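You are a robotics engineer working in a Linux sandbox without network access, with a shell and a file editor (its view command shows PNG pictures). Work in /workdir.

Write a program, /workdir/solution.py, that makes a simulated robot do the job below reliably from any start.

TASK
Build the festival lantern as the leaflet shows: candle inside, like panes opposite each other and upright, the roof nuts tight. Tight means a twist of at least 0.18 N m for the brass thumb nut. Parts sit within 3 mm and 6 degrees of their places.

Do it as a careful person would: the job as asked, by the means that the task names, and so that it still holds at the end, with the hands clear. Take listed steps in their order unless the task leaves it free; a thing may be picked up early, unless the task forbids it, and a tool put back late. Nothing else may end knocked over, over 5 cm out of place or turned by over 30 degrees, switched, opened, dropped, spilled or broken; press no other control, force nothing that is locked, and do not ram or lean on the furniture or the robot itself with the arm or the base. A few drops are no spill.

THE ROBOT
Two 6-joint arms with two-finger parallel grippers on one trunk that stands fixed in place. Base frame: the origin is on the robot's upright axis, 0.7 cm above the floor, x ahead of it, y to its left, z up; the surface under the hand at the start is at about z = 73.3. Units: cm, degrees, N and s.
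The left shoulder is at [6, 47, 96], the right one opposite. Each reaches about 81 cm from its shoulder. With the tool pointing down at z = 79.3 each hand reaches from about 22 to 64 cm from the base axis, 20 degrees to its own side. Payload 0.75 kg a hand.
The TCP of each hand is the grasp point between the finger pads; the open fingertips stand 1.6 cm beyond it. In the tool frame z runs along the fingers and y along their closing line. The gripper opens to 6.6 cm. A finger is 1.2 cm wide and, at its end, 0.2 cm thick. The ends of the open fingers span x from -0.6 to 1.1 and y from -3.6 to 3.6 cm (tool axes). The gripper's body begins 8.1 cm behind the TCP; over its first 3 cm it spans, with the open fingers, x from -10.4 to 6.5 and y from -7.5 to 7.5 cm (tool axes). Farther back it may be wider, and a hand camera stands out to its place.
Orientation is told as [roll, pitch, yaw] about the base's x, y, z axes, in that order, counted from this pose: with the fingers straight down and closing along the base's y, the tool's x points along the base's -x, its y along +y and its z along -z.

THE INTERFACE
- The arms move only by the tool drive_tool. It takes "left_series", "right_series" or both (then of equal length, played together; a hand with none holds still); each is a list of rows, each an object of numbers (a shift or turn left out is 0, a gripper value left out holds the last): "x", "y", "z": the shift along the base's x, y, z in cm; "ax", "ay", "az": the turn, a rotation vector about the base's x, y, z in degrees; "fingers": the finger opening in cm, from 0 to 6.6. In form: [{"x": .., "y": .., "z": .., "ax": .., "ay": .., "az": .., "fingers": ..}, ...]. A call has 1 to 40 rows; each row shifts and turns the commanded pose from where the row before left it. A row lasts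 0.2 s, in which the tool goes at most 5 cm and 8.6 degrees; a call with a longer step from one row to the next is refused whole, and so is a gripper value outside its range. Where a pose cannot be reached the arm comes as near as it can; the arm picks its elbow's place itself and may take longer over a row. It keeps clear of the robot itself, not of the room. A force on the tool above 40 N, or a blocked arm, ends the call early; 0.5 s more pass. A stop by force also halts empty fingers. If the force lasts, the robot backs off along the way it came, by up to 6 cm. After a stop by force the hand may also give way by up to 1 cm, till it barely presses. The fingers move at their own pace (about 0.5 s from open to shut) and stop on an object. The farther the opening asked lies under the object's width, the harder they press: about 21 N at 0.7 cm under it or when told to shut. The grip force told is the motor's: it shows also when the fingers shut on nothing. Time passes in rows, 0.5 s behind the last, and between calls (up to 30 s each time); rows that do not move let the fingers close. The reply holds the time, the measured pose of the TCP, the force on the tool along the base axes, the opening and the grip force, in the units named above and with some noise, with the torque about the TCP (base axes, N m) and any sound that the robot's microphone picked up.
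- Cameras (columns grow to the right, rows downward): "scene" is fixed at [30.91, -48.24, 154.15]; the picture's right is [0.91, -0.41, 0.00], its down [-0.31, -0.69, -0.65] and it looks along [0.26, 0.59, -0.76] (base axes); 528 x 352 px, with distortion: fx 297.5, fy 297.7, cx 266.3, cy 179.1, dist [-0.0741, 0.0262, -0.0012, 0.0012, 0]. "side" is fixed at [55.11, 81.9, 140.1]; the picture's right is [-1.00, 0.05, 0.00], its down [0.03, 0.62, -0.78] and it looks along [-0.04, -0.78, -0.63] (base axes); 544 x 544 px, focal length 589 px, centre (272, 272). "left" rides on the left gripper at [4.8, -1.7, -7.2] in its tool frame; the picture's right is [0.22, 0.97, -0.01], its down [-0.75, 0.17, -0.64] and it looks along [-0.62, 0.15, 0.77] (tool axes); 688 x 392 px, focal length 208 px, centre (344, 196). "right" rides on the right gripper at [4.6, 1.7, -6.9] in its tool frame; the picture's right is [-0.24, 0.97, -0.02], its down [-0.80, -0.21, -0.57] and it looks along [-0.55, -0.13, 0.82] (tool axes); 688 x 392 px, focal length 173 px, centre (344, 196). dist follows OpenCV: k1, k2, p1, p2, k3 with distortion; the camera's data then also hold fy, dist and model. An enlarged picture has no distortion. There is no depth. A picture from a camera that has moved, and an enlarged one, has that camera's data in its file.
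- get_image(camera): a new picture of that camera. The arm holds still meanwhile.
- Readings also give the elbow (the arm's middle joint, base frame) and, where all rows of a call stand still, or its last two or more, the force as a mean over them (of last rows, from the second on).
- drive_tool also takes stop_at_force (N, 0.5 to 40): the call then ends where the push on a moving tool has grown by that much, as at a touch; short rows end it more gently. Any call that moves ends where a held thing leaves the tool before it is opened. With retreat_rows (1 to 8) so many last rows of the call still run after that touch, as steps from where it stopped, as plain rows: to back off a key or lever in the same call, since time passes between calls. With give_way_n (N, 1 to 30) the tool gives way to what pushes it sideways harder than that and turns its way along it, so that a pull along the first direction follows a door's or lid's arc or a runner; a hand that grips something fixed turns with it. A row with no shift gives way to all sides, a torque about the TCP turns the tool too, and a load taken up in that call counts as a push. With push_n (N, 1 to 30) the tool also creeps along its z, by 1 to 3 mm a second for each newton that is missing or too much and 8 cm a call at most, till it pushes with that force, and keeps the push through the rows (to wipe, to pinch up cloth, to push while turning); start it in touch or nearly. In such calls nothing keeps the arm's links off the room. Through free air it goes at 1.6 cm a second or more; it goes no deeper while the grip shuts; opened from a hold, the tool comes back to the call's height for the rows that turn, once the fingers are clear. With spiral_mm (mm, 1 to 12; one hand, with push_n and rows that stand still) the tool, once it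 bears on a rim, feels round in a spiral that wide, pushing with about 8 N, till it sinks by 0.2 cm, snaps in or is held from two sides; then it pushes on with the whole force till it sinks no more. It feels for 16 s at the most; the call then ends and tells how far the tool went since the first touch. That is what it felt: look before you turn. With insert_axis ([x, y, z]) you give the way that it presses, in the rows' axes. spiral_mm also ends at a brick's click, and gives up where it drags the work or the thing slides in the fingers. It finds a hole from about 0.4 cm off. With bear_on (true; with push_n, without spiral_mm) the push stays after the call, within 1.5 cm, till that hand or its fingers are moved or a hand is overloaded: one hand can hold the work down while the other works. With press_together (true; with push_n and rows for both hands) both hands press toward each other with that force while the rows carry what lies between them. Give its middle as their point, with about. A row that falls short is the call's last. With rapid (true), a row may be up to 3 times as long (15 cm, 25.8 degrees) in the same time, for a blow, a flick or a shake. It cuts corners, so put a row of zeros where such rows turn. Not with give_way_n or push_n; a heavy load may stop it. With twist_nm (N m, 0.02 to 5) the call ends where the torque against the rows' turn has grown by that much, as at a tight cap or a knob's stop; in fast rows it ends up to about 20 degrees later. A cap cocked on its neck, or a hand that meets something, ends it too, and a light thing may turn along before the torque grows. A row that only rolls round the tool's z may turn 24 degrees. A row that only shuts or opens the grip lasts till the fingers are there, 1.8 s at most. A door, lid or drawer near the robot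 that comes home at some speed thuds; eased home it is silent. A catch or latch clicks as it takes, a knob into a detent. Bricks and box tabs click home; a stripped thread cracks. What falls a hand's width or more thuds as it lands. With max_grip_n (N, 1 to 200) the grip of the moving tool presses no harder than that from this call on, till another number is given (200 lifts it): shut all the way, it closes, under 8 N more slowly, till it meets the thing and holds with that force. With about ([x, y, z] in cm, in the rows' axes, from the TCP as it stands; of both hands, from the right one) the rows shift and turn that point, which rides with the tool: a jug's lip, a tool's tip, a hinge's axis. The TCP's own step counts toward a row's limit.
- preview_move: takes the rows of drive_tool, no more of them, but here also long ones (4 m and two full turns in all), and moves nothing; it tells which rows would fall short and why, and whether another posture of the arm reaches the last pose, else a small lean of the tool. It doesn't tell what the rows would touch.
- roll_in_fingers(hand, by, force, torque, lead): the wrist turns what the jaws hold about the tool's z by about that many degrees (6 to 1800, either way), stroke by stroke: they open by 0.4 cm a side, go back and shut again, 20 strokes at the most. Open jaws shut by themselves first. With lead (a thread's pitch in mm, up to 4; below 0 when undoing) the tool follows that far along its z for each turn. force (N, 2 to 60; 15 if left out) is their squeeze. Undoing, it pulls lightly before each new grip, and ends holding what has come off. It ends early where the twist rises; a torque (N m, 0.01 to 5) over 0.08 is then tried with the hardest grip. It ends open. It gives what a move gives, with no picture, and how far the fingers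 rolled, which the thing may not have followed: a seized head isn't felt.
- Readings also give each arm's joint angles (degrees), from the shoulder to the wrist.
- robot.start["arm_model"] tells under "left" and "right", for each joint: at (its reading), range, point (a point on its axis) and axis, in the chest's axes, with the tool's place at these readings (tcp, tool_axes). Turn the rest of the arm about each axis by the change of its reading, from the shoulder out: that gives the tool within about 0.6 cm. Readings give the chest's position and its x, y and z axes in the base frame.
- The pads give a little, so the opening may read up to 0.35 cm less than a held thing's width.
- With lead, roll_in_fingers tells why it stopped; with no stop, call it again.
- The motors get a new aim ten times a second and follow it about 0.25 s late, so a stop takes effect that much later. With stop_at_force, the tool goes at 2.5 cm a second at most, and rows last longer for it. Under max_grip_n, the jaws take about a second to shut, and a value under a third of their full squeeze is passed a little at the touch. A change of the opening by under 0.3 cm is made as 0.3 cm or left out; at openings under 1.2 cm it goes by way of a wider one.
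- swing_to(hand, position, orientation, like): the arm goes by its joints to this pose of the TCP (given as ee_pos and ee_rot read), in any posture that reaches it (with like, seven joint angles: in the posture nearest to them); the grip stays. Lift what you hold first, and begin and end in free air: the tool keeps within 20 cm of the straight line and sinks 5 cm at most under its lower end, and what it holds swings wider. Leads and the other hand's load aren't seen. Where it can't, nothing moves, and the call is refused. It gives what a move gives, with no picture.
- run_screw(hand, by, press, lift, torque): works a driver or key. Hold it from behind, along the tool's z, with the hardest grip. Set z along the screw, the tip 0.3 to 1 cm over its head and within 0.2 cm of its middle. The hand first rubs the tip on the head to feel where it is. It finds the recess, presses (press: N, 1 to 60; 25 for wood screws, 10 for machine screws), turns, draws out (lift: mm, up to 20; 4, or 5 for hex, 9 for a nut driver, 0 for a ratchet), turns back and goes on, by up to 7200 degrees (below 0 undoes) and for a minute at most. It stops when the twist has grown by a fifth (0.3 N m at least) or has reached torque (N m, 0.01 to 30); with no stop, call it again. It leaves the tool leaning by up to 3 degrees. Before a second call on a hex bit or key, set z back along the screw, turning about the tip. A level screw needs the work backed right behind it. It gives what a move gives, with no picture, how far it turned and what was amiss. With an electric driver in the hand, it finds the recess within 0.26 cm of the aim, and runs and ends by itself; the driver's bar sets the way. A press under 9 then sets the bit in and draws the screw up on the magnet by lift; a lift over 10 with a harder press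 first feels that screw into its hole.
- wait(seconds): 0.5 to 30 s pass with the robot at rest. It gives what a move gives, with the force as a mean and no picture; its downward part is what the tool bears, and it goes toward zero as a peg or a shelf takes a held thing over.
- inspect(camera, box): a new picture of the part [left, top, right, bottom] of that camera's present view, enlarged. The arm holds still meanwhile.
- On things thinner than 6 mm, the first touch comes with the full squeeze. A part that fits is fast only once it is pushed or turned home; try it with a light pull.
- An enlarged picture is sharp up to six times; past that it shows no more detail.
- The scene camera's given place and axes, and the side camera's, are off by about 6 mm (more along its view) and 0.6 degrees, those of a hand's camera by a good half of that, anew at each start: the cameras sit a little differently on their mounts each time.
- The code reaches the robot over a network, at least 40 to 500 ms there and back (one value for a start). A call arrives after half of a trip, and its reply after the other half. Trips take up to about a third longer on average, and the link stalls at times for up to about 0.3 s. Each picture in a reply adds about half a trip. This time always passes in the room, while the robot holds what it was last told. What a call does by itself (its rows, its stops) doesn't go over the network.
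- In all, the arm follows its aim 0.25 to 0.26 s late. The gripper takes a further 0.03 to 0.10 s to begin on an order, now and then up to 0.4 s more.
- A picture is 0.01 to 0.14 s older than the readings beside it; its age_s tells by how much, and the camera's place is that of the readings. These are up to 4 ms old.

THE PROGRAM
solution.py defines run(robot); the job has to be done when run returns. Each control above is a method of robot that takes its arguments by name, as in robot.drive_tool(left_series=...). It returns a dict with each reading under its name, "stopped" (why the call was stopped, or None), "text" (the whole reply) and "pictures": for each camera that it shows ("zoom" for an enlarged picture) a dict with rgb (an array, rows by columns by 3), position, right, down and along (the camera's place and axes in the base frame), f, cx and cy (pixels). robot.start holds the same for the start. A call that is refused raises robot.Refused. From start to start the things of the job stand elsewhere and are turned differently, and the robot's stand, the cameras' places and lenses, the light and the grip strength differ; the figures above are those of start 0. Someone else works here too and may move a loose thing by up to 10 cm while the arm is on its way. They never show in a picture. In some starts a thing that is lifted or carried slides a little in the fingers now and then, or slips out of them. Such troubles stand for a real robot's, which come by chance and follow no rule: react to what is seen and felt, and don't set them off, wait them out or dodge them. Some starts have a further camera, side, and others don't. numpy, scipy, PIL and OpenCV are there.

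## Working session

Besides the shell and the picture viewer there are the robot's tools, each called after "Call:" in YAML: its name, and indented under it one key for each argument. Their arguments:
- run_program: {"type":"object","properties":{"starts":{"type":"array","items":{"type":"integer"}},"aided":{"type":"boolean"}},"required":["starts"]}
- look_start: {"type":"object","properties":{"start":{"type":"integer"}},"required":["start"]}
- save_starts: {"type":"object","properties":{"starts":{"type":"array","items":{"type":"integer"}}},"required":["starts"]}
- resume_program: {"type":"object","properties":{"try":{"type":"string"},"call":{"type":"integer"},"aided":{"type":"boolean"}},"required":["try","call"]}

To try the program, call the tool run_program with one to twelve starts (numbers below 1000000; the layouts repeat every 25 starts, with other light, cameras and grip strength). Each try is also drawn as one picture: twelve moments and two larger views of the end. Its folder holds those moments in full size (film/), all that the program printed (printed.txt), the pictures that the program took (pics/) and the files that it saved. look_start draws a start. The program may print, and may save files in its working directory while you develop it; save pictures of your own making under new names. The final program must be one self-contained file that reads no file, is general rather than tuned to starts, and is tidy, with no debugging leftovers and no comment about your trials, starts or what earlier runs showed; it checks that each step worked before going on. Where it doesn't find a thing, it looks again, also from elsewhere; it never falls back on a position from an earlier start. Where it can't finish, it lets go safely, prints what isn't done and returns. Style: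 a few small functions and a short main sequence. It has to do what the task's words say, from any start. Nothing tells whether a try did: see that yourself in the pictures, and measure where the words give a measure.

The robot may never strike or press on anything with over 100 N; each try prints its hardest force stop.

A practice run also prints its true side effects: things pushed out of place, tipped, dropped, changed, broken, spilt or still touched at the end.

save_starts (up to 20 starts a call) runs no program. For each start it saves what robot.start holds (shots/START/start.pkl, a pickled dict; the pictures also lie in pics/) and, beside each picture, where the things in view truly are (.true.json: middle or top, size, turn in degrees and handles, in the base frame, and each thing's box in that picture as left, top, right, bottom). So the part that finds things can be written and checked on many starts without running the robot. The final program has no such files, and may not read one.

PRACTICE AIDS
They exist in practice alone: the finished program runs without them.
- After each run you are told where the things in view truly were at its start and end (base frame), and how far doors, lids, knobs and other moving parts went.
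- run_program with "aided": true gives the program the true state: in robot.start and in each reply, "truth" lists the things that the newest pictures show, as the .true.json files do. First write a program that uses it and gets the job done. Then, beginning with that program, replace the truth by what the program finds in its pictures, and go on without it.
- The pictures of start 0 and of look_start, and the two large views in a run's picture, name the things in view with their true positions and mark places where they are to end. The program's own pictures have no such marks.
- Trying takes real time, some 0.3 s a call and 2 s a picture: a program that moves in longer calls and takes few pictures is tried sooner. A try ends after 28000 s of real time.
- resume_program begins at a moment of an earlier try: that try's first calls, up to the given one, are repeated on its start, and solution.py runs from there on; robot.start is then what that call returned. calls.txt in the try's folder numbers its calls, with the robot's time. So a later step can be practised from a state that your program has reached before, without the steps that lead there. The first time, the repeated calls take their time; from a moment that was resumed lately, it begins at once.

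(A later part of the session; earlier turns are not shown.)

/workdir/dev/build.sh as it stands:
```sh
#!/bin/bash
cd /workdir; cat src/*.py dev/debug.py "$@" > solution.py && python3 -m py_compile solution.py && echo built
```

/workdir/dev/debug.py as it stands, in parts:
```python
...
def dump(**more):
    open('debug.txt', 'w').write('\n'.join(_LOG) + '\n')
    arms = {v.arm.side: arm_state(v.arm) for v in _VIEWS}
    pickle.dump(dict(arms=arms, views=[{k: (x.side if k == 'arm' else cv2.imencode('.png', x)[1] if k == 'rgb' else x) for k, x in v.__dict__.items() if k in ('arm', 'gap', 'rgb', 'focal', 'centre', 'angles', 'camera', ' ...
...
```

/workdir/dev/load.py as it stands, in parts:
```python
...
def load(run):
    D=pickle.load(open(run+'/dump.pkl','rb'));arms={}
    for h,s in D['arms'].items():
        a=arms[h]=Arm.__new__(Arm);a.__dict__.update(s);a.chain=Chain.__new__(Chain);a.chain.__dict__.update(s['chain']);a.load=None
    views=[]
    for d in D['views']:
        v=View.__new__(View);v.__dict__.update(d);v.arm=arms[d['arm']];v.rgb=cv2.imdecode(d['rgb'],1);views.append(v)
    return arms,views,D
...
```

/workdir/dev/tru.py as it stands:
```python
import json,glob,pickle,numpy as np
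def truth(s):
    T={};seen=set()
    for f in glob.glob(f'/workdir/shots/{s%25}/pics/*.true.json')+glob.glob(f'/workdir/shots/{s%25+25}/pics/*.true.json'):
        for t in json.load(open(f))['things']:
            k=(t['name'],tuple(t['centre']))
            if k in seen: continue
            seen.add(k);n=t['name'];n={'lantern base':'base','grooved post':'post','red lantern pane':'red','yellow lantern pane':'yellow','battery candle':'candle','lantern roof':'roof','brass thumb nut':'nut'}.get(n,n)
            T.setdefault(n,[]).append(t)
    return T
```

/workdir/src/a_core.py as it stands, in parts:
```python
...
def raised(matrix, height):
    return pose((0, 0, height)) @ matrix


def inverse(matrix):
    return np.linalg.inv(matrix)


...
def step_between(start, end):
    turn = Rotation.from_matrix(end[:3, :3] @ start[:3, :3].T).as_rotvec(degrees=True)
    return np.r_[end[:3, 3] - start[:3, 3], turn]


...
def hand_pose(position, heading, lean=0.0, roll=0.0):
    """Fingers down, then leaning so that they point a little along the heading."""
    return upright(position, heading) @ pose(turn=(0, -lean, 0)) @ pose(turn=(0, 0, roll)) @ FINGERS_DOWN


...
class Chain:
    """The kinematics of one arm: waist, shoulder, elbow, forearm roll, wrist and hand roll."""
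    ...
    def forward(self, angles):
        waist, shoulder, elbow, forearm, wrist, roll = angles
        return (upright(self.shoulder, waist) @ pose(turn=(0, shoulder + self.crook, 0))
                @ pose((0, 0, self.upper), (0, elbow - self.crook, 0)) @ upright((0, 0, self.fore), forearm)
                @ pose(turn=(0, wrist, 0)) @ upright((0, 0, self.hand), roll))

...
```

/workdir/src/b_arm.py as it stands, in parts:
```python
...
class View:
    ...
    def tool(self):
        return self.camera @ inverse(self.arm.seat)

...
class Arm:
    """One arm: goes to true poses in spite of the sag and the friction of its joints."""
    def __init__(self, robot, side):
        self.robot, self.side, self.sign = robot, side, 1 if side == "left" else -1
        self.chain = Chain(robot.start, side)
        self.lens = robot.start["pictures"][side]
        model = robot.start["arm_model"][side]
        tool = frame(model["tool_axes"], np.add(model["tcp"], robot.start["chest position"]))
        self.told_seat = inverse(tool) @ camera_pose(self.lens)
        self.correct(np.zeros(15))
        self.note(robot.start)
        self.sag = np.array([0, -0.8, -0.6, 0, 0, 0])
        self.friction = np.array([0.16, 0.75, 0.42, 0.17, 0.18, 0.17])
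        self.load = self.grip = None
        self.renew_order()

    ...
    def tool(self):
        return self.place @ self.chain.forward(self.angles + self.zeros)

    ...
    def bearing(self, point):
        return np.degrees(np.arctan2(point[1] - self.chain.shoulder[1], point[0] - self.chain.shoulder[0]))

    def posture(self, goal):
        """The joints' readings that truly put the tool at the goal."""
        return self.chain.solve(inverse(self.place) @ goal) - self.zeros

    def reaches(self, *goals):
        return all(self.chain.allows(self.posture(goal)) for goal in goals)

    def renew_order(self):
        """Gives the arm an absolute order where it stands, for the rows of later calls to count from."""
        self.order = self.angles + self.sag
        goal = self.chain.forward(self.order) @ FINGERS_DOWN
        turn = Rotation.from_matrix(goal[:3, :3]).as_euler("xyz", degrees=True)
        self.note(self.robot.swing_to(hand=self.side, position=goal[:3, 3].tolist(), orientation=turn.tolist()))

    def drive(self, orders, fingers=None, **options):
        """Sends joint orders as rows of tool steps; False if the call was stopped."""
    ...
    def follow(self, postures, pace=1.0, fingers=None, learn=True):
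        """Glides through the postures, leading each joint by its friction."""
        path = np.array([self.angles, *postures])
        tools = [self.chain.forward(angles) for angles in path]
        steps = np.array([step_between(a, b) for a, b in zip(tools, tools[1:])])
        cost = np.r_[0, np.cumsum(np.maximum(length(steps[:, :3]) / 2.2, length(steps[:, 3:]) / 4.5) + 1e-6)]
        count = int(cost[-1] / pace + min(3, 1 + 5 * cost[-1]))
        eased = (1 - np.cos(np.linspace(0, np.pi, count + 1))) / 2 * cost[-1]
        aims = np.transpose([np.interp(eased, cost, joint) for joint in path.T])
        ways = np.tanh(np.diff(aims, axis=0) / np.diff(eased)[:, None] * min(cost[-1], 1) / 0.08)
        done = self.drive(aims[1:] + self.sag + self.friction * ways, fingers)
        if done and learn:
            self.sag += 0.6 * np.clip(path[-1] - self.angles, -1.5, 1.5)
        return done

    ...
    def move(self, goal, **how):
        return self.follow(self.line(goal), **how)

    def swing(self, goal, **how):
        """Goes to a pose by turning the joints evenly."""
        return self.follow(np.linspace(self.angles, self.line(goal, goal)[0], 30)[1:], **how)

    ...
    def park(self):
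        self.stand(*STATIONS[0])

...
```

Call:
run_program:
  starts: [22,3]

```text
start 22: the program ran to its end; ended at 197 s after 148 calls; force stops 0; side effects: none; picture: runs/019_start22/film.png
truly, at the start (base frame, cm): lantern base middle [53.3, 9.3, 81.7], turned -73.0 degrees; grooved post middle [47.5, 41.1, 80.9], turned -21.0 degrees; grooved post middle [54.0, 43.2, 80.9], turned -75.0 degrees; grooved post middle [58.7, 47.5, 80.9], turned -137.0 degrees; grooved post middle [64.0, 46.7, 80.9], turned 120.0 degrees; red lantern pane middle [67.5, 36.6, 80.8], turned -71.0 degrees; yellow lantern pane middle [56.2, 32.7, 80.8], turned -71.0 degrees; red lantern pane middle [61.8, 34.6, 80.8], turned -71.0 degrees; yellow lantern pane middle [50.5, 30.8, 80.8], turned -71.0 degrees; battery candle middle [58.0, -32.9, 77.8], turned 113.0 degrees; lantern roof middle [67.6, -17.1, 77.1], turned -85.0 degrees; brass thumb nut middle [44.9, -10.6, 75.1], turned 105.0 degrees; brass thumb nut middle [52.7, -17.0, 75.1], turned 138.0 degrees; brass thumb nut middle [40.2, -13.2, 75.1], turned 111.0 degrees; brass thumb nut middle [49.3, -12.9, 75.1], turned 72.0 degrees; pine parts board middle [57.4, 37.9, 75.6], turned -71.0 degrees
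truly, at the end (base frame, cm): lantern base middle [53.3, 9.3, 81.7], turned -73.0 degrees; grooved post middle [47.5, 41.1, 80.9], turned -21.0 degrees; grooved post middle [54.0, 43.2, 80.9], turned -75.0 degrees; grooved post middle [58.7, 47.5, 80.9], turned -137.0 degrees; grooved post middle [64.0, 46.7, 80.9], turned 120.0 degrees; red lantern pane middle [67.5, 36.6, 80.8], turned -71.0 degrees; yellow lantern pane middle [56.2, 32.7, 80.8], turned -71.0 degrees; red lantern pane middle [61.8, 34.6, 80.8], turned -71.0 degrees; yellow lantern pane middle [50.5, 30.8, 80.8], turned -71.0 degrees; battery candle middle [58.0, -32.9, 77.8], turned 113.0 degrees; lantern roof middle [67.6, -17.1, 77.1], turned -85.0 degrees; brass thumb nut middle [44.9, -10.6, 75.1], turned 105.0 degrees; brass thumb nut middle [52.7, -17.0, 75.1], turned 138.0 degrees; brass thumb nut middle [40.2, -13.2, 75.1], turned 111.0 degrees; brass thumb nut middle [49.3, -12.9, 75.1], turned 72.0 degrees; white melon seed dish middle [49.0, -42.5, 75.9], turned 31.0 degrees

start 3: the program ran to its end; ended at 202 s after 148 calls; force stops 0; side effects: none; picture: runs/019_start3/film.png
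truly, at the start (base frame, cm): lantern base middle [62.3, 12.4, 81.9], turned -50.0 degrees; grooved post middle [48.2, 40.6, 81.1], turned -100.0 degrees; grooved post middle [55.7, 43.0, 81.1], turned -82.0 degrees; grooved post middle [60.2, 41.2, 81.1], turned -176.0 degrees; grooved post middle [64.4, 40.5, 81.1], turned -75.0 degrees; red lantern pane middle [47.8, 31.7, 81.1], turned -94.0 degrees; yellow lantern pane middle [58.9, 30.9, 81.1], turned -94.0 degrees; red lantern pane middle [53.3, 31.3, 81.1], turned -94.0 degrees; yellow lantern pane middle [64.4, 30.5, 81.1], turned -94.0 degrees; battery candle middle [67.1, -27.3, 78.3], turned 102.0 degrees; lantern roof middle [65.9, -16.1, 77.7], turned -73.0 degrees; brass thumb nut middle [39.4, 5.6, 75.7], turned 49.0 degrees; brass thumb nut middle [45.1, -13.4, 75.7], turned 113.0 degrees; brass thumb nut middle [52.0, -12.1, 75.7], turned 71.0 degrees; brass thumb nut middle [52.3, -27.2, 75.7], turned 131.0 degrees; small socket wheel middle [33.8, 83.0, 76.5], turned -37.0 degrees
truly, at the end (base frame, cm): lantern base middle [62.3, 12.4, 81.9], turned -50.0 degrees; grooved post middle [48.2, 40.6, 81.1], turned -100.0 degrees; grooved post middle [55.7, 43.0, 81.1], turned -82.0 degrees; grooved post middle [60.2, 41.2, 81.1], turned -176.0 degrees; grooved post middle [64.4, 40.5, 81.1], turned -75.0 degrees; red lantern pane middle [47.8, 31.7, 81.1], turned -94.0 degrees; yellow lantern pane middle [58.9, 30.9, 81.1], turned -94.0 degrees; red lantern pane middle [53.3, 31.3, 81.1], turned -94.0 degrees; yellow lantern pane middle [64.4, 30.5, 81.1], turned -94.0 degrees; battery candle middle [67.1, -27.3, 78.3], turned 102.0 degrees; lantern roof middle [65.9, -16.1, 77.7], turned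 -73.0 degrees; brass thumb nut middle [39.4, 5.6, 75.7], turned 49.0 degrees; brass thumb nut middle [45.1, -13.4, 75.7], turned 113.0 degrees; brass thumb nut middle [52.0, -12.1, 75.7], turned 71.0 degrees; brass thumb nut middle [52.3, -27.2, 75.7], turned 131.0 degrees; white melon seed dish middle [42.2, -37.0, 76.7], turned -41.0 degrees
```

```bash
cd /workdir && cat > /tmp/p.py <<'E'
import pickle,numpy as np,cv2
im=np.full((900,1400,3),255,np.uint8);f=np.array([0.16,0.75,0.42,0.17,0.18,0.17])
for r,(s,name) in enumerate(((22,'slow'),(3,'slow'),(22,'mid'),(22,'fast'))):
    A=np.array(pickle.load(open(f'runs/019_start{s}/dump.pkl','rb'))['out'][name])
    for j in range(6):
        o,q=A[:,0,j],A[:,1,j];n=len(o)//4;om=(o.max()+o.min())/2;qm=(q[n:].max()+q[n:].min())/2
        P=np.c_[(o-om)/f[j]*50+115+j*232,-(q-qm)/f[j]*70+112+r*225].astype(int)
        cv2.polylines(im,[P],False,(200,0,0));[cv2.circle(im,tuple(map(int,p)),2,(0,0,200),-1) for p in P]
        cv2.rectangle(im,(65+j*232,42+r*225),(165+j*232,182+r*225),(0,160,0))
cv2.imwrite('/tmp/s.png',im)
E
python3 /tmp/p.py
```

```text
(no output)
```

View /tmp/s.png

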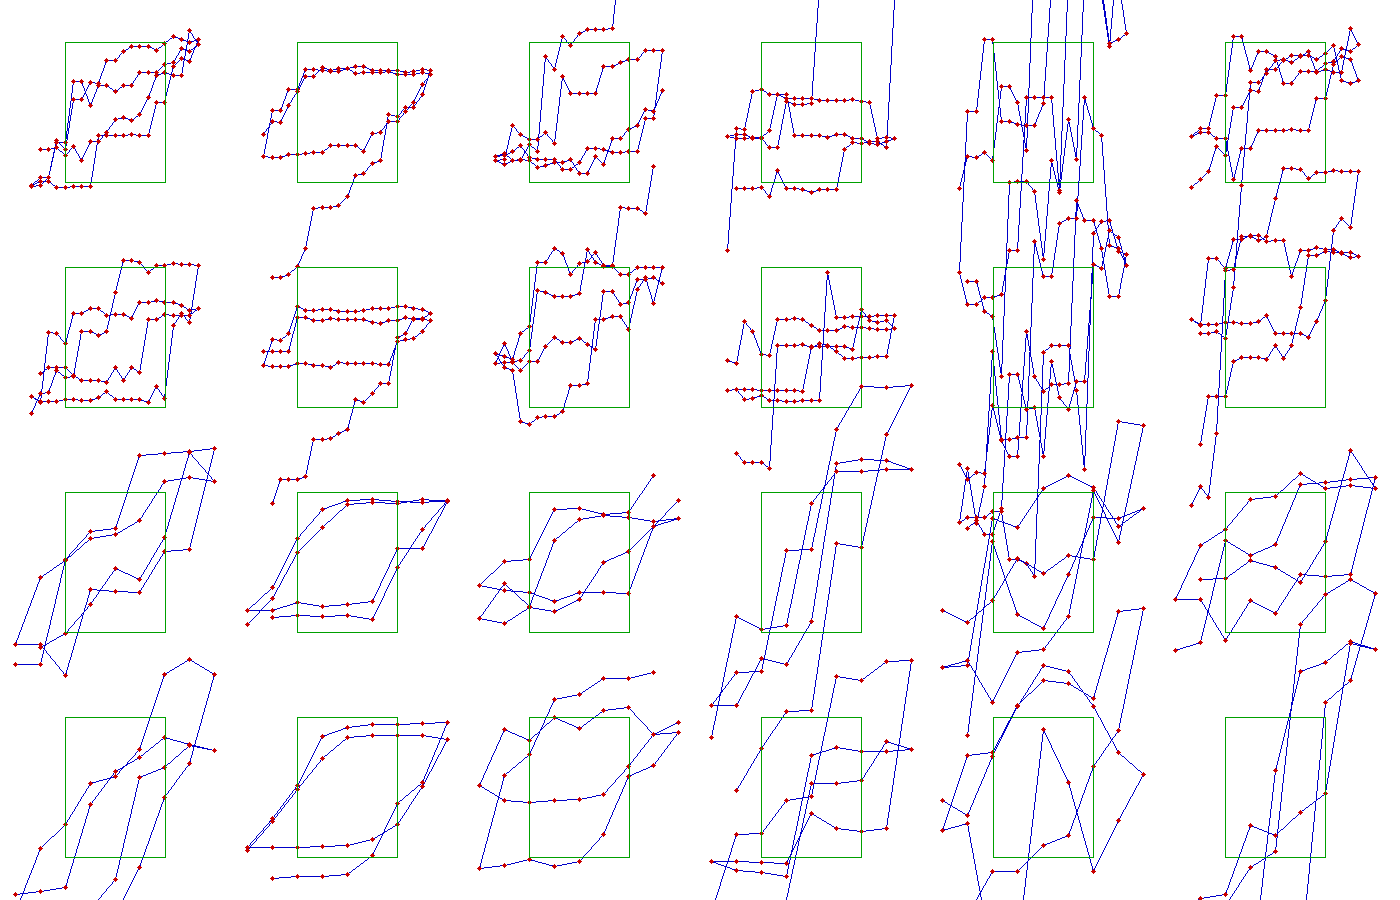

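```bash
cd /workdir && cat > /tmp/p.py <<'E'
exec(open('dev/load.py').read())
c=Chain(pickle.load(open('shots/22/start.pkl','rb')),'left')
A=np.array(pickle.load(open(f'runs/019_start22/dump.pkl','rb'))['out']['slow'])
for i in range(1,42): print(A[i,1]-A[i-1,1],step_between(c.forward(A[i-1,0]),c.forward(A[i,0]))if i%20==2 else '',step_between(c.forward(A[i-1,1]),c.forward(A[i,1])))
E
python3 /tmp/p.py
```

```text
[0. 0. 0. 0. 0. 0.]  [0. 0. 0. 0. 0. 0.]
[ 0.    0.04  0.04 -0.   -0.08  0.  ] [ 0.04 -0.   -0.07  0.09  0.02 -0.  ] [ 0.01 -0.01 -0.05  0.    0.   -0.  ]
[-0.02  0.09 -0.07  0.   -0.01 -0.02]  [ 0.01 -0.04 -0.03 -0.   -0.   -0.  ]
[ 0.02  0.19 -0.03 -0.02 -0.15  0.12]  [ 0.05 -0.06 -0.13  0.    0.   -0.1 ]
[-0.03  0.43 -0.53  0.06  0.5   0.25]  [ 0.03 -0.06 -0.09  0.39  0.13 -0.28]
[ 0.04  0.   -0.01 -0.04  0.    0.25]  [ 0.02  0.01  0.    0.    0.   -0.2 ]
[0. 0. 0. 0. 0. 0.]  [0. 0. 0. 0. 0. 0.]
[ 0.02  0.03 -0.   -0.   -0.02  0.02]  [ 0.02  0.   -0.02 -0.   -0.    0.  ]
[ 0.03  0.1  -0.02 -0.01 -0.18  0.03]  [ 0.06 -0.05 -0.06 -0.09 -0.05  0.  ]
[ 0.    0.22 -0.08  0.01  0.25  0.  ]  [-0.02  0.04 -0.16  0.34  0.21 -0.  ]
[-0.01  0.03  0.05  0.   -0.08 -0.01]  [ 0.   -0.01 -0.05 -0.    0.   -0.  ]
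[ 0.01  0.11 -0.19 -0.    0.19  0.01]  [ 0.02 -0.01  0.01  0.09  0.05  0.  ]
[ 0.04  0.03  0.08  0.1  -0.1   0.01]  [ 0.06  0.03 -0.06  0.05 -0.08  0.02]
[ 0.05  0.49 -0.57  0.02  0.48 -0.05]  [ 0.09 -0.05 -0.12  0.34  0.21  0.1 ]
[ 0.01 -0.02  0.04 -0.   -0.03  0.01]  [ 0.    0.01 -0.01  0.    0.    0.  ]
[-0.01  0.09 -0.1   0.    0.1  -0.01]  [ 0.   -0.01 -0.03  0.09  0.05  0.  ]
[0. 0. 0. 0. 0. 0.]  [0. 0. 0. 0. 0. 0.]
[ 0.1   0.14  0.04 -0.01 -0.08  0.11]  [ 0.08  0.03 -0.14  0.09  0.05 -0.  ]
[-0.03  0.26 -0.02  0.41 -0.14 -0.04]  [ 0.13 -0.   -0.2   0.29 -0.29 -0.04]
[-0.02  0.01  0.01  0.   -0.01 -0.02]  [-0.01 -0.01 -0.01 -0.    0.    0.  ]
[ 0.01 -0.02  0.03 -0.   -0.01  0.01]  [-0.    0.01  0.    0.    0.   -0.  ]
[-0.03 -0.01  0.03  0.01  0.18 -0.03] [-0.04  0.    0.07 -0.09 -0.02  0.  ] [-0.06  0.05 -0.02  0.17  0.1   0.  ]
[-0.    0.01 -0.07 -0.   -0.04 -0.01]  [ 0.02 -0.04  0.03 -0.09 -0.05  0.  ]
[-0.02  0.01 -0.01  0.    0.   -0.02]  [-0.01 -0.01  0.    0.    0.   -0.  ]
[0. 0. 0. 0. 0. 0.]  [0. 0. 0. 0. 0. 0.]
[0. 0. 0. 0. 0. 0.]  [0. 0. 0. 0. 0. 0.]
[-0.03  0.04 -0.06  0.    0.02 -0.03]  [-0.01 -0.03  0.    0.   -0.   -0.  ]
[0. 0. 0. 0. 0. 0.]  [0. 0. 0. 0. 0. 0.]
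[-0.01 -0.02  0.04 -0.31 -0.31  0.07]  [-0.05 -0.14  0.01 -0.41  0.1  -0.04]
[ 0.01 -0.03  0.08 -0.   -0.05  0.01]  [ 0.    0.02 -0.02 -0.   -0.    0.  ]
[0. 0. 0. 0. 0. 0.]  [0. 0. 0. 0. 0. 0.]
[-0.04  0.   -0.    0.01  0.   -0.05]  [-0.03 -0.02 -0.    0.    0.   -0.  ]
[ 0.05  0.01 -0.02 -0.11  0.01  0.08]  [ 0.01 -0.    0.   -0.05  0.08 -0.01]
[0. 0. 0. 0. 0. 0.]  [0. 0. 0. 0. 0. 0.]
[-0.14 -0.21  0.    0.02  0.21 -0.14]  [-0.14  0.01  0.17  0.   -0.    0.  ]
[0. 0. 0. 0. 0. 0.]  [0. 0. 0. 0. 0. 0.]
[-0.08 -0.22  0.2   0.01 -0.19 -0.08]  [-0.07 -0.01  0.08 -0.17 -0.1  -0.  ]
[0. 0. 0. 0. 0. 0.]  [0. 0. 0. 0. 0. 0.]
[-0.02 -0.49  0.41 -0.01 -0.41 -0.02]  [-0.04  0.03  0.21 -0.43 -0.26 -0.  ]
[ 0.01 -0.02 -0.   -0.   -0.08  0.01]  [ 0.02 -0.02  0.02 -0.09 -0.05  0.  ]
[0. 0. 0. 0. 0. 0.]  [0. 0. 0. 0. 0. 0.]
```

```bash
cd /workdir && cat > exp/e8.py <<'E'

def run(robot):
  out={}
  try:
    arms=L,R=Arm(robot,'left'),Arm(robot,'right');R.park()
    L.swing(hand_pose((32,6,100),-58,10))
    for name,div,jig,n in(('slow',6,1.2,20),('mid',6,.6,20),('fast',6,0,20)):
        log=out[name]=[]
        for d in (1,-1,1,-1):
            for k in range(n):
                o=L.order+d*L.friction/div*[1,1,-1,1,1,1]
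                L.drive([o+[0,0,0,0,0,jig],o]);log.append((L.order,L.angles,np.delete(L.reply['left_joint angles'],2)))
  finally: dump(out=out)
E
dev/build.sh exp/e8.py
```

```text
built
```

Call:
run_program:
  starts: [22]

```text
start 22: the program ran to its end; ended at 284 s after 244 calls; force stops 0; side effects: none; picture: runs/020_start22/film.png
truly, at the start (base frame, cm): lantern base middle [53.3, 9.3, 81.7], turned -73.0 degrees; grooved post middle [47.5, 41.1, 80.9], turned -21.0 degrees; grooved post middle [54.0, 43.2, 80.9], turned -75.0 degrees; grooved post middle [58.7, 47.5, 80.9], turned -137.0 degrees; grooved post middle [64.0, 46.7, 80.9], turned 120.0 degrees; red lantern pane middle [67.5, 36.6, 80.8], turned -71.0 degrees; yellow lantern pane middle [56.2, 32.7, 80.8], turned -71.0 degrees; red lantern pane middle [61.8, 34.6, 80.8], turned -71.0 degrees; yellow lantern pane middle [50.5, 30.8, 80.8], turned -71.0 degrees; battery candle middle [58.0, -32.9, 77.8], turned 113.0 degrees; lantern roof middle [67.6, -17.1, 77.1], turned -85.0 degrees; brass thumb nut middle [44.9, -10.6, 75.1], turned 105.0 degrees; brass thumb nut middle [52.7, -17.0, 75.1], turned 138.0 degrees; brass thumb nut middle [40.2, -13.2, 75.1], turned 111.0 degrees; brass thumb nut middle [49.3, -12.9, 75.1], turned 72.0 degrees; pine parts board middle [57.4, 37.9, 75.6], turned -71.0 degrees
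truly, at the end (base frame, cm): lantern base middle [53.3, 9.3, 81.7], turned -73.0 degrees; grooved post middle [47.5, 41.1, 80.9], turned -21.0 degrees; grooved post middle [54.0, 43.2, 80.9], turned -75.0 degrees; grooved post middle [58.7, 47.5, 80.9], turned -137.0 degrees; grooved post middle [64.0, 46.7, 80.9], turned 120.0 degrees; red lantern pane middle [67.5, 36.6, 80.8], turned -71.0 degrees; yellow lantern pane middle [56.2, 32.7, 80.8], turned -71.0 degrees; red lantern pane middle [61.8, 34.6, 80.8], turned -71.0 degrees; yellow lantern pane middle [50.5, 30.8, 80.8], turned -71.0 degrees; battery candle middle [58.0, -32.9, 77.8], turned 113.0 degrees; lantern roof middle [67.6, -17.1, 77.1], turned -85.0 degrees; brass thumb nut middle [44.9, -10.6, 75.1], turned 105.0 degrees; brass thumb nut middle [52.7, -17.0, 75.1], turned 138.0 degrees; brass thumb nut middle [40.2, -13.2, 75.1], turned 111.0 degrees; brass thumb nut middle [49.3, -12.9, 75.1], turned 72.0 degrees; white melon seed dish middle [49.0, -42.5, 75.9], turned 31.0 degrees
```

```bash
cd /workdir && cat > /tmp/p.py <<'E'
import pickle,numpy as np,cv2
im=np.full((900,1400,3),255,np.uint8);f=np.array([0.16,0.75,0.42,0.17,0.18,0.17])
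for r,(c,name) in enumerate(((1,'slow'),(1,'mid'),(1,'fast'),(2,'fast'))):
    A=np.array(pickle.load(open(f'runs/020_start22/dump.pkl','rb'))['out'][name])[19:]
    for j in range(6):
        o,q=A[:,0,j],A[:,c,j];om=(o.max()+o.min())/2;qm=(q.max()+q.min())/2
        P=np.c_[(o-om)/f[j]*50+115+j*232,-(q-qm)/f[j]*50+112+r*225].astype(int)
        cv2.polylines(im,[P],False,(200,0,0));[cv2.circle(im,tuple(map(int,p)),2,(0,0,200),-1) for p in P]
        cv2.rectangle(im,(65+j*232,62+r*225),(165+j*232,162+r*225),(0,160,0))
cv2.imwrite('/tmp/s.png',im)
E
python3 /tmp/p.py
```

```text
(no output)
```

View /tmp/s.png

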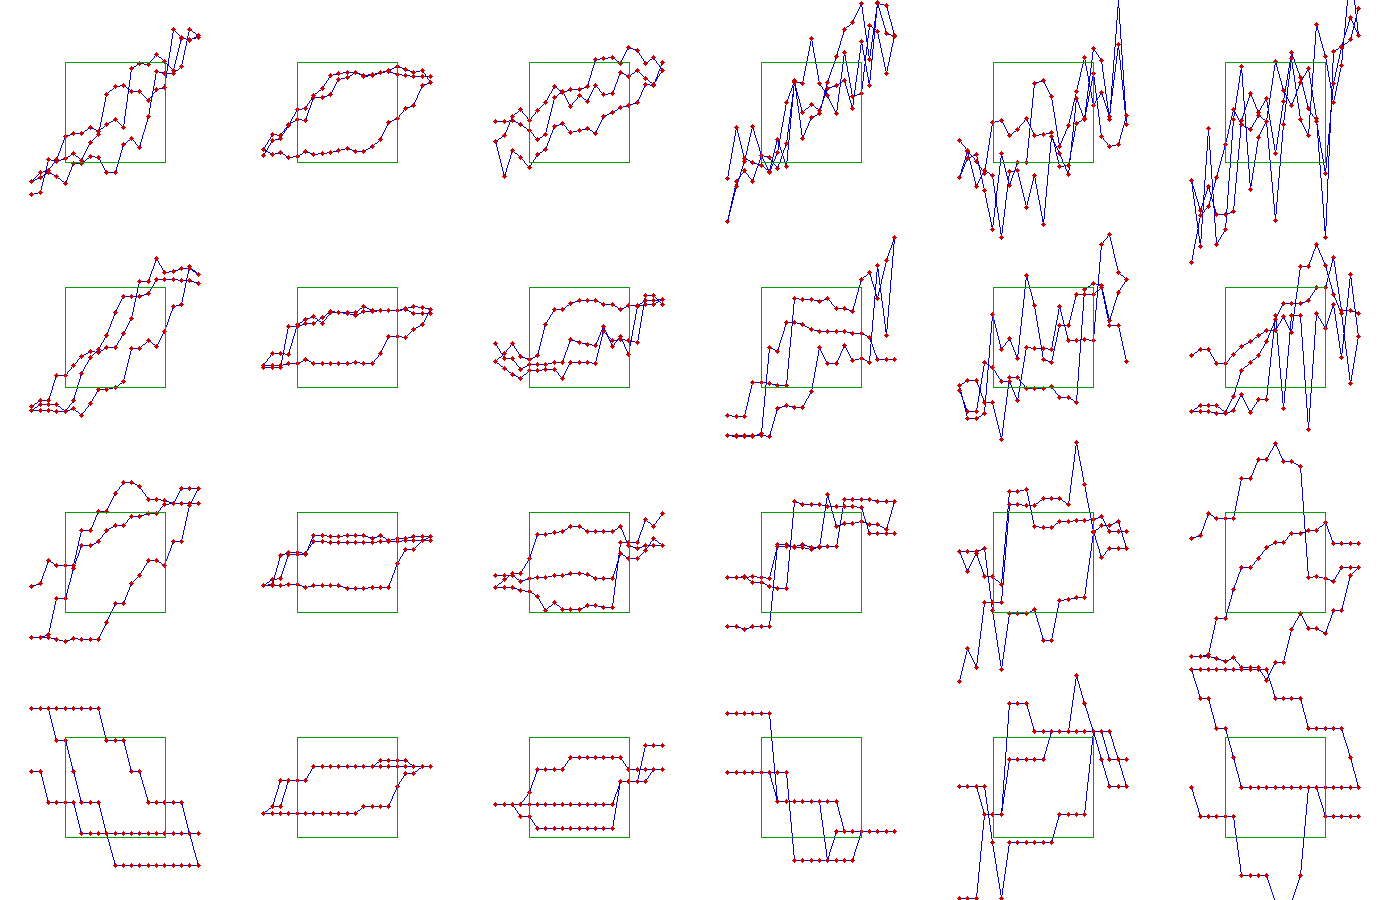

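```bash
cd /workdir && python3 - <<'E'
p='src/b_arm.py';s=open(p).read()
s=s.replace("np.array([0.16, 0.75, 0.42, 0.17, 0.18, 0.17])","np.array([0.06, 0.68, 0.3, 0.04, 0.06, 0.04])")
s=s.replace("""        count = int(cost[-1] / pace + min(3, 1 + 5 * cost[-1]))
""","""        count = int(cost[-1] / pace) + 4
""")
s=s.replace("""        done = self.drive(aims[1:] + self.sag + self.friction * ways, fingers)
""","""        orders = aims[1:] + self.sag + self.friction * ways
        if pace < 0.5:  # a slight quiver of the hand keeps the joints from ignoring small steps
            orders[-2::-1, 5] += 0.7 * (-1) ** np.arange(count - 1)
        done = self.drive(orders, fingers)
""")
open(p,'w').write(s)
E
cat > exp/e8.py <<'E'

def run(robot):
  out=[]
  try:
    arms=L,R=Arm(robot,'left'),Arm(robot,'right');R.park();rng=np.random.default_rng(int(L.lens['f']))
    while len(out)<14:
        p=np.array([30,3,rng.choice([90,99])])+rng.uniform(-7,7,3)*[1,1,0];g=hand_pose(p,L.bearing(p)+rng.uniform(-50,50),rng.uniform(0,25))
        if not L.reaches(raised(g,4)): continue
        tip=inverse(g)@raised(g,-11);L.swing(raised(g,3.5));row=[]
        for h in (2.2,1.6,1.1,.7,.35,0):
            L.move(raised(g,h),pace=.2);row.append(np.r_[(L.tool@tip-raised(g,h)@tip)[:3,3],L.angles-L.posture(raised(g,h))])
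        L.move(raised(g,-.5),pace=.2,learn=False);row.append(np.r_[(L.tool@tip-raised(g,-.5)@tip)[:3,3],L.angles-L.posture(raised(g,-.5))])
        out.append(row)
    print(np.sqrt(np.mean(np.square(out),0)),np.array(out)[:,-1,:3].T)
  finally: dump(out=out)
E
dev/build.sh exp/e8.py
```

```text
built
```

Call:
run_program:
  starts: [22]

```text
start 22: the program ran to its end; ended at 224 s after 115 calls; force stops 0; side effects: none; picture: runs/021_start22/film.png
truly, at the start (base frame, cm): lantern base middle [53.3, 9.3, 81.7], turned -73.0 degrees; grooved post middle [47.5, 41.1, 80.9], turned -21.0 degrees; grooved post middle [54.0, 43.2, 80.9], turned -75.0 degrees; grooved post middle [58.7, 47.5, 80.9], turned -137.0 degrees; grooved post middle [64.0, 46.7, 80.9], turned 120.0 degrees; red lantern pane middle [67.5, 36.6, 80.8], turned -71.0 degrees; yellow lantern pane middle [56.2, 32.7, 80.8], turned -71.0 degrees; red lantern pane middle [61.8, 34.6, 80.8], turned -71.0 degrees; yellow lantern pane middle [50.5, 30.8, 80.8], turned -71.0 degrees; battery candle middle [58.0, -32.9, 77.8], turned 113.0 degrees; lantern roof middle [67.6, -17.1, 77.1], turned -85.0 degrees; brass thumb nut middle [44.9, -10.6, 75.1], turned 105.0 degrees; brass thumb nut middle [52.7, -17.0, 75.1], turned 138.0 degrees; brass thumb nut middle [40.2, -13.2, 75.1], turned 111.0 degrees; brass thumb nut middle [49.3, -12.9, 75.1], turned 72.0 degrees; pine parts board middle [57.4, 37.9, 75.6], turned -71.0 degrees
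truly, at the end (base frame, cm): lantern base middle [53.3, 9.3, 81.7], turned -73.0 degrees; grooved post middle [47.5, 41.1, 80.9], turned -21.0 degrees; grooved post middle [54.0, 43.2, 80.9], turned -75.0 degrees; grooved post middle [58.7, 47.5, 80.9], turned -137.0 degrees; grooved post middle [64.0, 46.7, 80.9], turned 120.0 degrees; red lantern pane middle [67.5, 36.6, 80.8], turned -71.0 degrees; yellow lantern pane middle [56.2, 32.7, 80.8], turned -71.0 degrees; red lantern pane middle [61.8, 34.6, 80.8], turned -71.0 degrees; yellow lantern pane middle [50.5, 30.8, 80.8], turned -71.0 degrees; battery candle middle [58.0, -32.9, 77.8], turned 113.0 degrees; lantern roof middle [67.6, -17.1, 77.1], turned -85.0 degrees; brass thumb nut middle [44.9, -10.6, 75.1], turned 105.0 degrees; brass thumb nut middle [52.7, -17.0, 75.1], turned 138.0 degrees; brass thumb nut middle [40.2, -13.2, 75.1], turned 111.0 degrees; brass thumb nut middle [49.3, -12.9, 75.1], turned 72.0 degrees; white melon seed dish middle [49.0, -42.5, 75.9], turned 31.0 degrees
[[0.08 0.07 0.13 0.08 0.14 0.27 0.21 0.25 0.21]
 [0.05 0.06 0.11 0.06 0.13 0.2  0.1  0.19 0.19]
 [0.06 0.08 0.13 0.07 0.12 0.18 0.11 0.24 0.21]
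 [0.06 0.07 0.1  0.06 0.13 0.24 0.12 0.19 0.17]
 [0.07 0.07 0.14 0.07 0.09 0.23 0.13 0.26 0.15]
 [0.09 0.06 0.1  0.09 0.1  0.21 0.14 0.22 0.21]
 [0.06 0.06 0.11 0.06 0.1  0.22 0.11 0.29 0.11]] [[ 0.03 -0.08 -0.01 -0.05 -0.06 -0.02 -0.01  0.02 -0.07 -0.01 -0.13 -0.03 -0.04  0.06]
 [-0.02  0.03 -0.09  0.01 -0.   -0.1   0.04  0.04  0.06  0.03  0.06 -0.06 -0.02 -0.11]
 [ 0.04  0.02  0.08  0.19 -0.07 -0.13 -0.02 -0.05  0.1  -0.2  -0.02 -0.01 -0.25  0.04]]
```

```bash
cd /workdir && python3 -c "
exec(open('dev/load.py').read())
O=np.array(pickle.load(open('runs/021_start22/dump.pkl','rb'))['out'])
print(np.corrcoef(O[:,2:].reshape(-1,9)[:,3:].T));print([np.corrcoef(O[:,2:-1,j].ravel(),O[:,3:,j].ravel())[0,1].round(2) for j in range(3,9)])"; sed -n 10,34p runs/021_start22/debug.txt | cut -c1-130
```

```text
[[ 1.    0.08 -0.13 -0.58  0.04  0.42]
 [ 0.08  1.   -0.32  0.08  0.23  0.19]
 [-0.13 -0.32  1.    0.01 -0.84 -0.03]
 [-0.58  0.08  0.01  1.   -0.02 -0.62]
 [ 0.04  0.23 -0.84 -0.02  1.    0.01]
 [ 0.42  0.19 -0.03 -0.62  0.01  1.  ]]
[np.float64(0.21), np.float64(-0.29), np.float64(-0.03), np.float64(0.05), np.float64(-0.06), np.float64(-0.28)]
    . t27.3 l n13 [36.    3.99 92.96] lag[-0.07 -0.71 -0.31  0.33 -0.07 -0.  ] gap 6.60 0N F[0.2, 0.3, -2.1]   
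    . t29.1 l n5 [36.04  4.07 92.26] lag[-0.18  0.96 -0.08  0.03  0.07 -0.06] gap 6.60 0N F[-2.5, 1.6, 0.4]   
    . t30.8 l n5 [36.03  3.92 91.75] lag[-0.06  0.86  0.27 -0.05 -0.08  0.08] gap 6.60 0N F[-1.0, 2.0, 0.0]   
    . t32.6 l n5 [36.09  3.84 91.24] lag[-0.04  0.74  0.43  0.01  0.01  0.03] gap 6.60 0N F[0.4, -1.2, 2.2]   
    . t34.4 l n5 [36.1   3.81 90.76] lag[-0.09  0.65  0.42  0.13  0.13  0.03] gap 6.60 0N F[0.3, -1.3, 1.2]   
    . t35.9 l n4 [36.05  3.83 90.43] lag[ 0.01  0.71  0.36 -0.11  0.07 -0.07] gap 6.60 0N F[0.2, -2.0, 2.3]   
    . t37.4 l n4 [36.01  3.81 90.05] lag[ 0.03  0.52  0.7   0.2  -0.41 -0.31] gap 6.60 0N F[1.2, -1.0, 1.9]   
    . t39.2 l n5 [35.95  3.94 89.52] lag[-0.    0.79  0.15  0.15 -0.06 -0.01] gap 6.60 0N F[0.5, -1.1, 1.6]   
    . t43.1 l n16 [ 30.32   5.44 102.41] lag[ 0.16 -0.62 -0.51 -0.31  0.12  0.47] gap 6.60 0N F[1.2, -1.3, -1.8]   
    . t45.1 l n6 [ 30.31   5.45 101.08] lag[ 0.14  0.82 -0.1  -0.25  0.21 -0.05] gap 6.60 0N F[-0.1, 1.4, 0.7]   
    . t46.9 l n5 [ 30.36   5.41 100.6 ] lag[ 0.04  0.63  0.4  -0.1  -0.26  0.16] gap 6.60 0N F[1.8, -0.6, 1.9]   
    . t48.6 l n5 [ 30.37   5.37 100.28] lag[-0.07  0.47  0.8   0.08 -0.67 -0.08] gap 6.60 0N F[0.9, -0.4, 1.4]   
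    . t50.3 l n5 [30.39  5.43 99.69] lag[-0.08  0.25  0.21 -0.05 -0.02  0.2 ] gap 6.60 0N F[-1.7, 2.4, -0.5]   
    . t51.9 l n4 [30.43  5.36 99.39] lag[-0.04  0.67  0.36 -0.12  0.03 -0.03] gap 6.60 0N F[0.2, -0.1, 1.2]   
    . t53.4 l n4 [30.34  5.43 98.86] lag[ 0.01  0.78 -0.2  -0.09  0.45 -0.1 ] gap 6.60 0N F[1.3, -1.4, 1.1]   
    . t54.9 l n4 [30.35  5.32 98.58] lag[ 0.02  0.68  0.41  0.1  -0.1  -0.09] gap 6.60 0N F[1.2, 0.1, 1.4]   
    . t57.3 l n8 [36.29  9.75 93.5 ] lag[ 0.22  0.77 -0.46  0.16  0.42  0.14] gap 6.60 0N F[-1.9, 3.5, 0.3]   
    . t59.2 l n6 [36.48  9.87 92.3 ] lag[-0.    0.49  0.82 -0.   -0.54  0.08] gap 6.60 0N F[0.8, -0.4, 1.6]   
    . t61.0 l n5 [36.46  9.96 91.62] lag[-0.15  0.76  0.18 -0.04  0.09 -0.  ] gap 6.60 0N F[1.4, -0.5, 1.3]   
    . t62.7 l n5 [36.35  9.99 90.88] lag[-0.16  0.43  0.27  0.14 -0.25 -0.3 ] gap 6.60 0N F[1.5, -1.4, 0.6]   
    . t64.2 l n4 [36.43  9.83 90.83] lag[-0.09  0.11  0.51  0.17 -0.17 -0.05] gap 6.60 0N F[2.5, -1.9, 0.5]   
    . t66.0 l n5 [36.42  9.87 90.36] lag[-0.06  0.73  0.22  0.1   0.16 -0.08] gap 6.60 0N F[0.9, -0.8, 1.3]   
    . t67.5 l n4 [36.23  9.85 89.82] lag[ 0.19  0.53  0.19 -0.07 -0.02  0.08] gap 6.60 0N F[-1.1, 2.2, 0.8]   
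    . t69.0 l n4 [36.34  9.88 89.69] lag[ 0.15  0.79  0.51 -0.15 -0.46  0.17] gap 6.60 0N F[-0.4, -0.2, 1.8]   
    . t73.0 l n16 [ 26.83   4.08 102.38] lag[-0.19 -0.8  -0.33  0.04  0.   -0.05] gap 6.60 0N F[0.5, -0.2, -1.5]   
```

```bash
cd /workdir && cat > exp/e8.py <<'E'

def fol(self,goal,mode,learn=True):
    q=self.posture(goal);n=4
    aims=np.linspace(self.angles,q,n+1)[1:];o=aims+self.sag+self.friction*np.tanh((q-self.angles)/.08)
    R=np.eye(6)[5]
    if mode=='q1.5': o[-2::-1,5]+=1.5*(-1)**np.arange(n-1)
    if mode=='end1.2': o=np.r_[o,[o[-1]+1.2*R,o[-1]]]
    if mode=='end3': o=np.r_[o,[o[-1]+3*R,o[-1]]]
    if mode=='end1x4': o=np.r_[o,[o[-1]+R,o[-1]-R,o[-1]+R,o[-1]]]
    if mode=='still': o=np.r_[o,[o[-1]]*4]
    if mode=='swing':
        keep=self.angles;self.angles=o[-1]-self.sag;self.renew_order()
    else: self.drive(o)
    self.sag+=.5*(q-self.angles)
def run(robot):
  try:
    arms=L,R=Arm(robot,'left'),Arm(robot,'right');R.park()
    for mode in('none','q1.5','end1.2','end3','end1x4','still','swing'):
      rng=np.random.default_rng(1);out=[]
      while len(out)<7:
        p=np.array([30,3,rng.choice([90,99])])+rng.uniform(-7,7,3)*[1,1,0];g=hand_pose(p,L.bearing(p)+rng.uniform(-50,50),rng.uniform(0,25))
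        if not L.reaches(raised(g,4)): continue
        tip=inverse(g)@raised(g,-11);L.swing(raised(g,3.5));row=[]
        for h in (2.5,2,1.6,1.1,.7,.35,0):
            fol(L,raised(g,h),mode);row.append(np.r_[step_between(raised(g,h)@tip,L.tool@tip),L.angles-L.posture(raised(g,h))])
        out.append(row[2:])
      print(mode,np.sqrt(np.mean(np.square(out),(0,1))))
  finally: dump()
E
dev/build.sh exp/e8.py
```

```text
built
```

Call:
run_program:
  starts: [22]

```text
start 22: the program ran to its end; ended at 777 s after 395 calls; force stops 0; side effects: none; picture: runs/022_start22/film.png
truly, at the start (base frame, cm): lantern base middle [53.3, 9.3, 81.7], turned -73.0 degrees; grooved post middle [47.5, 41.1, 80.9], turned -21.0 degrees; grooved post middle [54.0, 43.2, 80.9], turned -75.0 degrees; grooved post middle [58.7, 47.5, 80.9], turned -137.0 degrees; grooved post middle [64.0, 46.7, 80.9], turned 120.0 degrees; red lantern pane middle [67.5, 36.6, 80.8], turned -71.0 degrees; yellow lantern pane middle [56.2, 32.7, 80.8], turned -71.0 degrees; red lantern pane middle [61.8, 34.6, 80.8], turned -71.0 degrees; yellow lantern pane middle [50.5, 30.8, 80.8], turned -71.0 degrees; battery candle middle [58.0, -32.9, 77.8], turned 113.0 degrees; lantern roof middle [67.6, -17.1, 77.1], turned -85.0 degrees; brass thumb nut middle [44.9, -10.6, 75.1], turned 105.0 degrees; brass thumb nut middle [52.7, -17.0, 75.1], turned 138.0 degrees; brass thumb nut middle [40.2, -13.2, 75.1], turned 111.0 degrees; brass thumb nut middle [49.3, -12.9, 75.1], turned 72.0 degrees; pine parts board middle [57.4, 37.9, 75.6], turned -71.0 degrees
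truly, at the end (base frame, cm): lantern base middle [53.3, 9.3, 81.7], turned -73.0 degrees; grooved post middle [47.5, 41.1, 80.9], turned -21.0 degrees; grooved post middle [54.0, 43.2, 80.9], turned -75.0 degrees; grooved post middle [58.7, 47.5, 80.9], turned -137.0 degrees; grooved post middle [64.0, 46.7, 80.9], turned 120.0 degrees; red lantern pane middle [67.5, 36.6, 80.8], turned -71.0 degrees; yellow lantern pane middle [56.2, 32.7, 80.8], turned -71.0 degrees; red lantern pane middle [61.8, 34.6, 80.8], turned -71.0 degrees; yellow lantern pane middle [50.5, 30.8, 80.8], turned -71.0 degrees; battery candle middle [58.0, -32.9, 77.8], turned 113.0 degrees; lantern roof middle [67.6, -17.1, 77.1], turned -85.0 degrees; brass thumb nut middle [44.9, -10.6, 75.1], turned 105.0 degrees; brass thumb nut middle [52.7, -17.0, 75.1], turned 138.0 degrees; brass thumb nut middle [40.2, -13.2, 75.1], turned 111.0 degrees; brass thumb nut middle [49.3, -12.9, 75.1], turned 72.0 degrees; white melon seed dish middle [49.0, -42.5, 75.9], turned 31.0 degrees
none [0.08 0.08 0.13 0.18 0.17 0.17 0.08 0.12 0.21 0.19 0.22 0.29]
q1.5 [0.06 0.07 0.1  0.13 0.11 0.2  0.04 0.11 0.23 0.12 0.21 0.22]
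end1.2 [0.06 0.06 0.11 0.13 0.12 0.18 0.06 0.13 0.24 0.12 0.21 0.2 ]
end3 [0.08 0.06 0.11 0.11 0.15 0.18 0.04 0.11 0.2  0.13 0.14 0.19]
end1x4 [0.07 0.06 0.12 0.13 0.11 0.17 0.03 0.09 0.2  0.11 0.19 0.18]
still [0.05 0.07 0.13 0.15 0.08 0.15 0.05 0.09 0.26 0.16 0.26 0.21]
swing [0.05 0.06 0.1  0.17 0.14 0.14 0.08 0.14 0.21 0.2  0.24 0.24]
```

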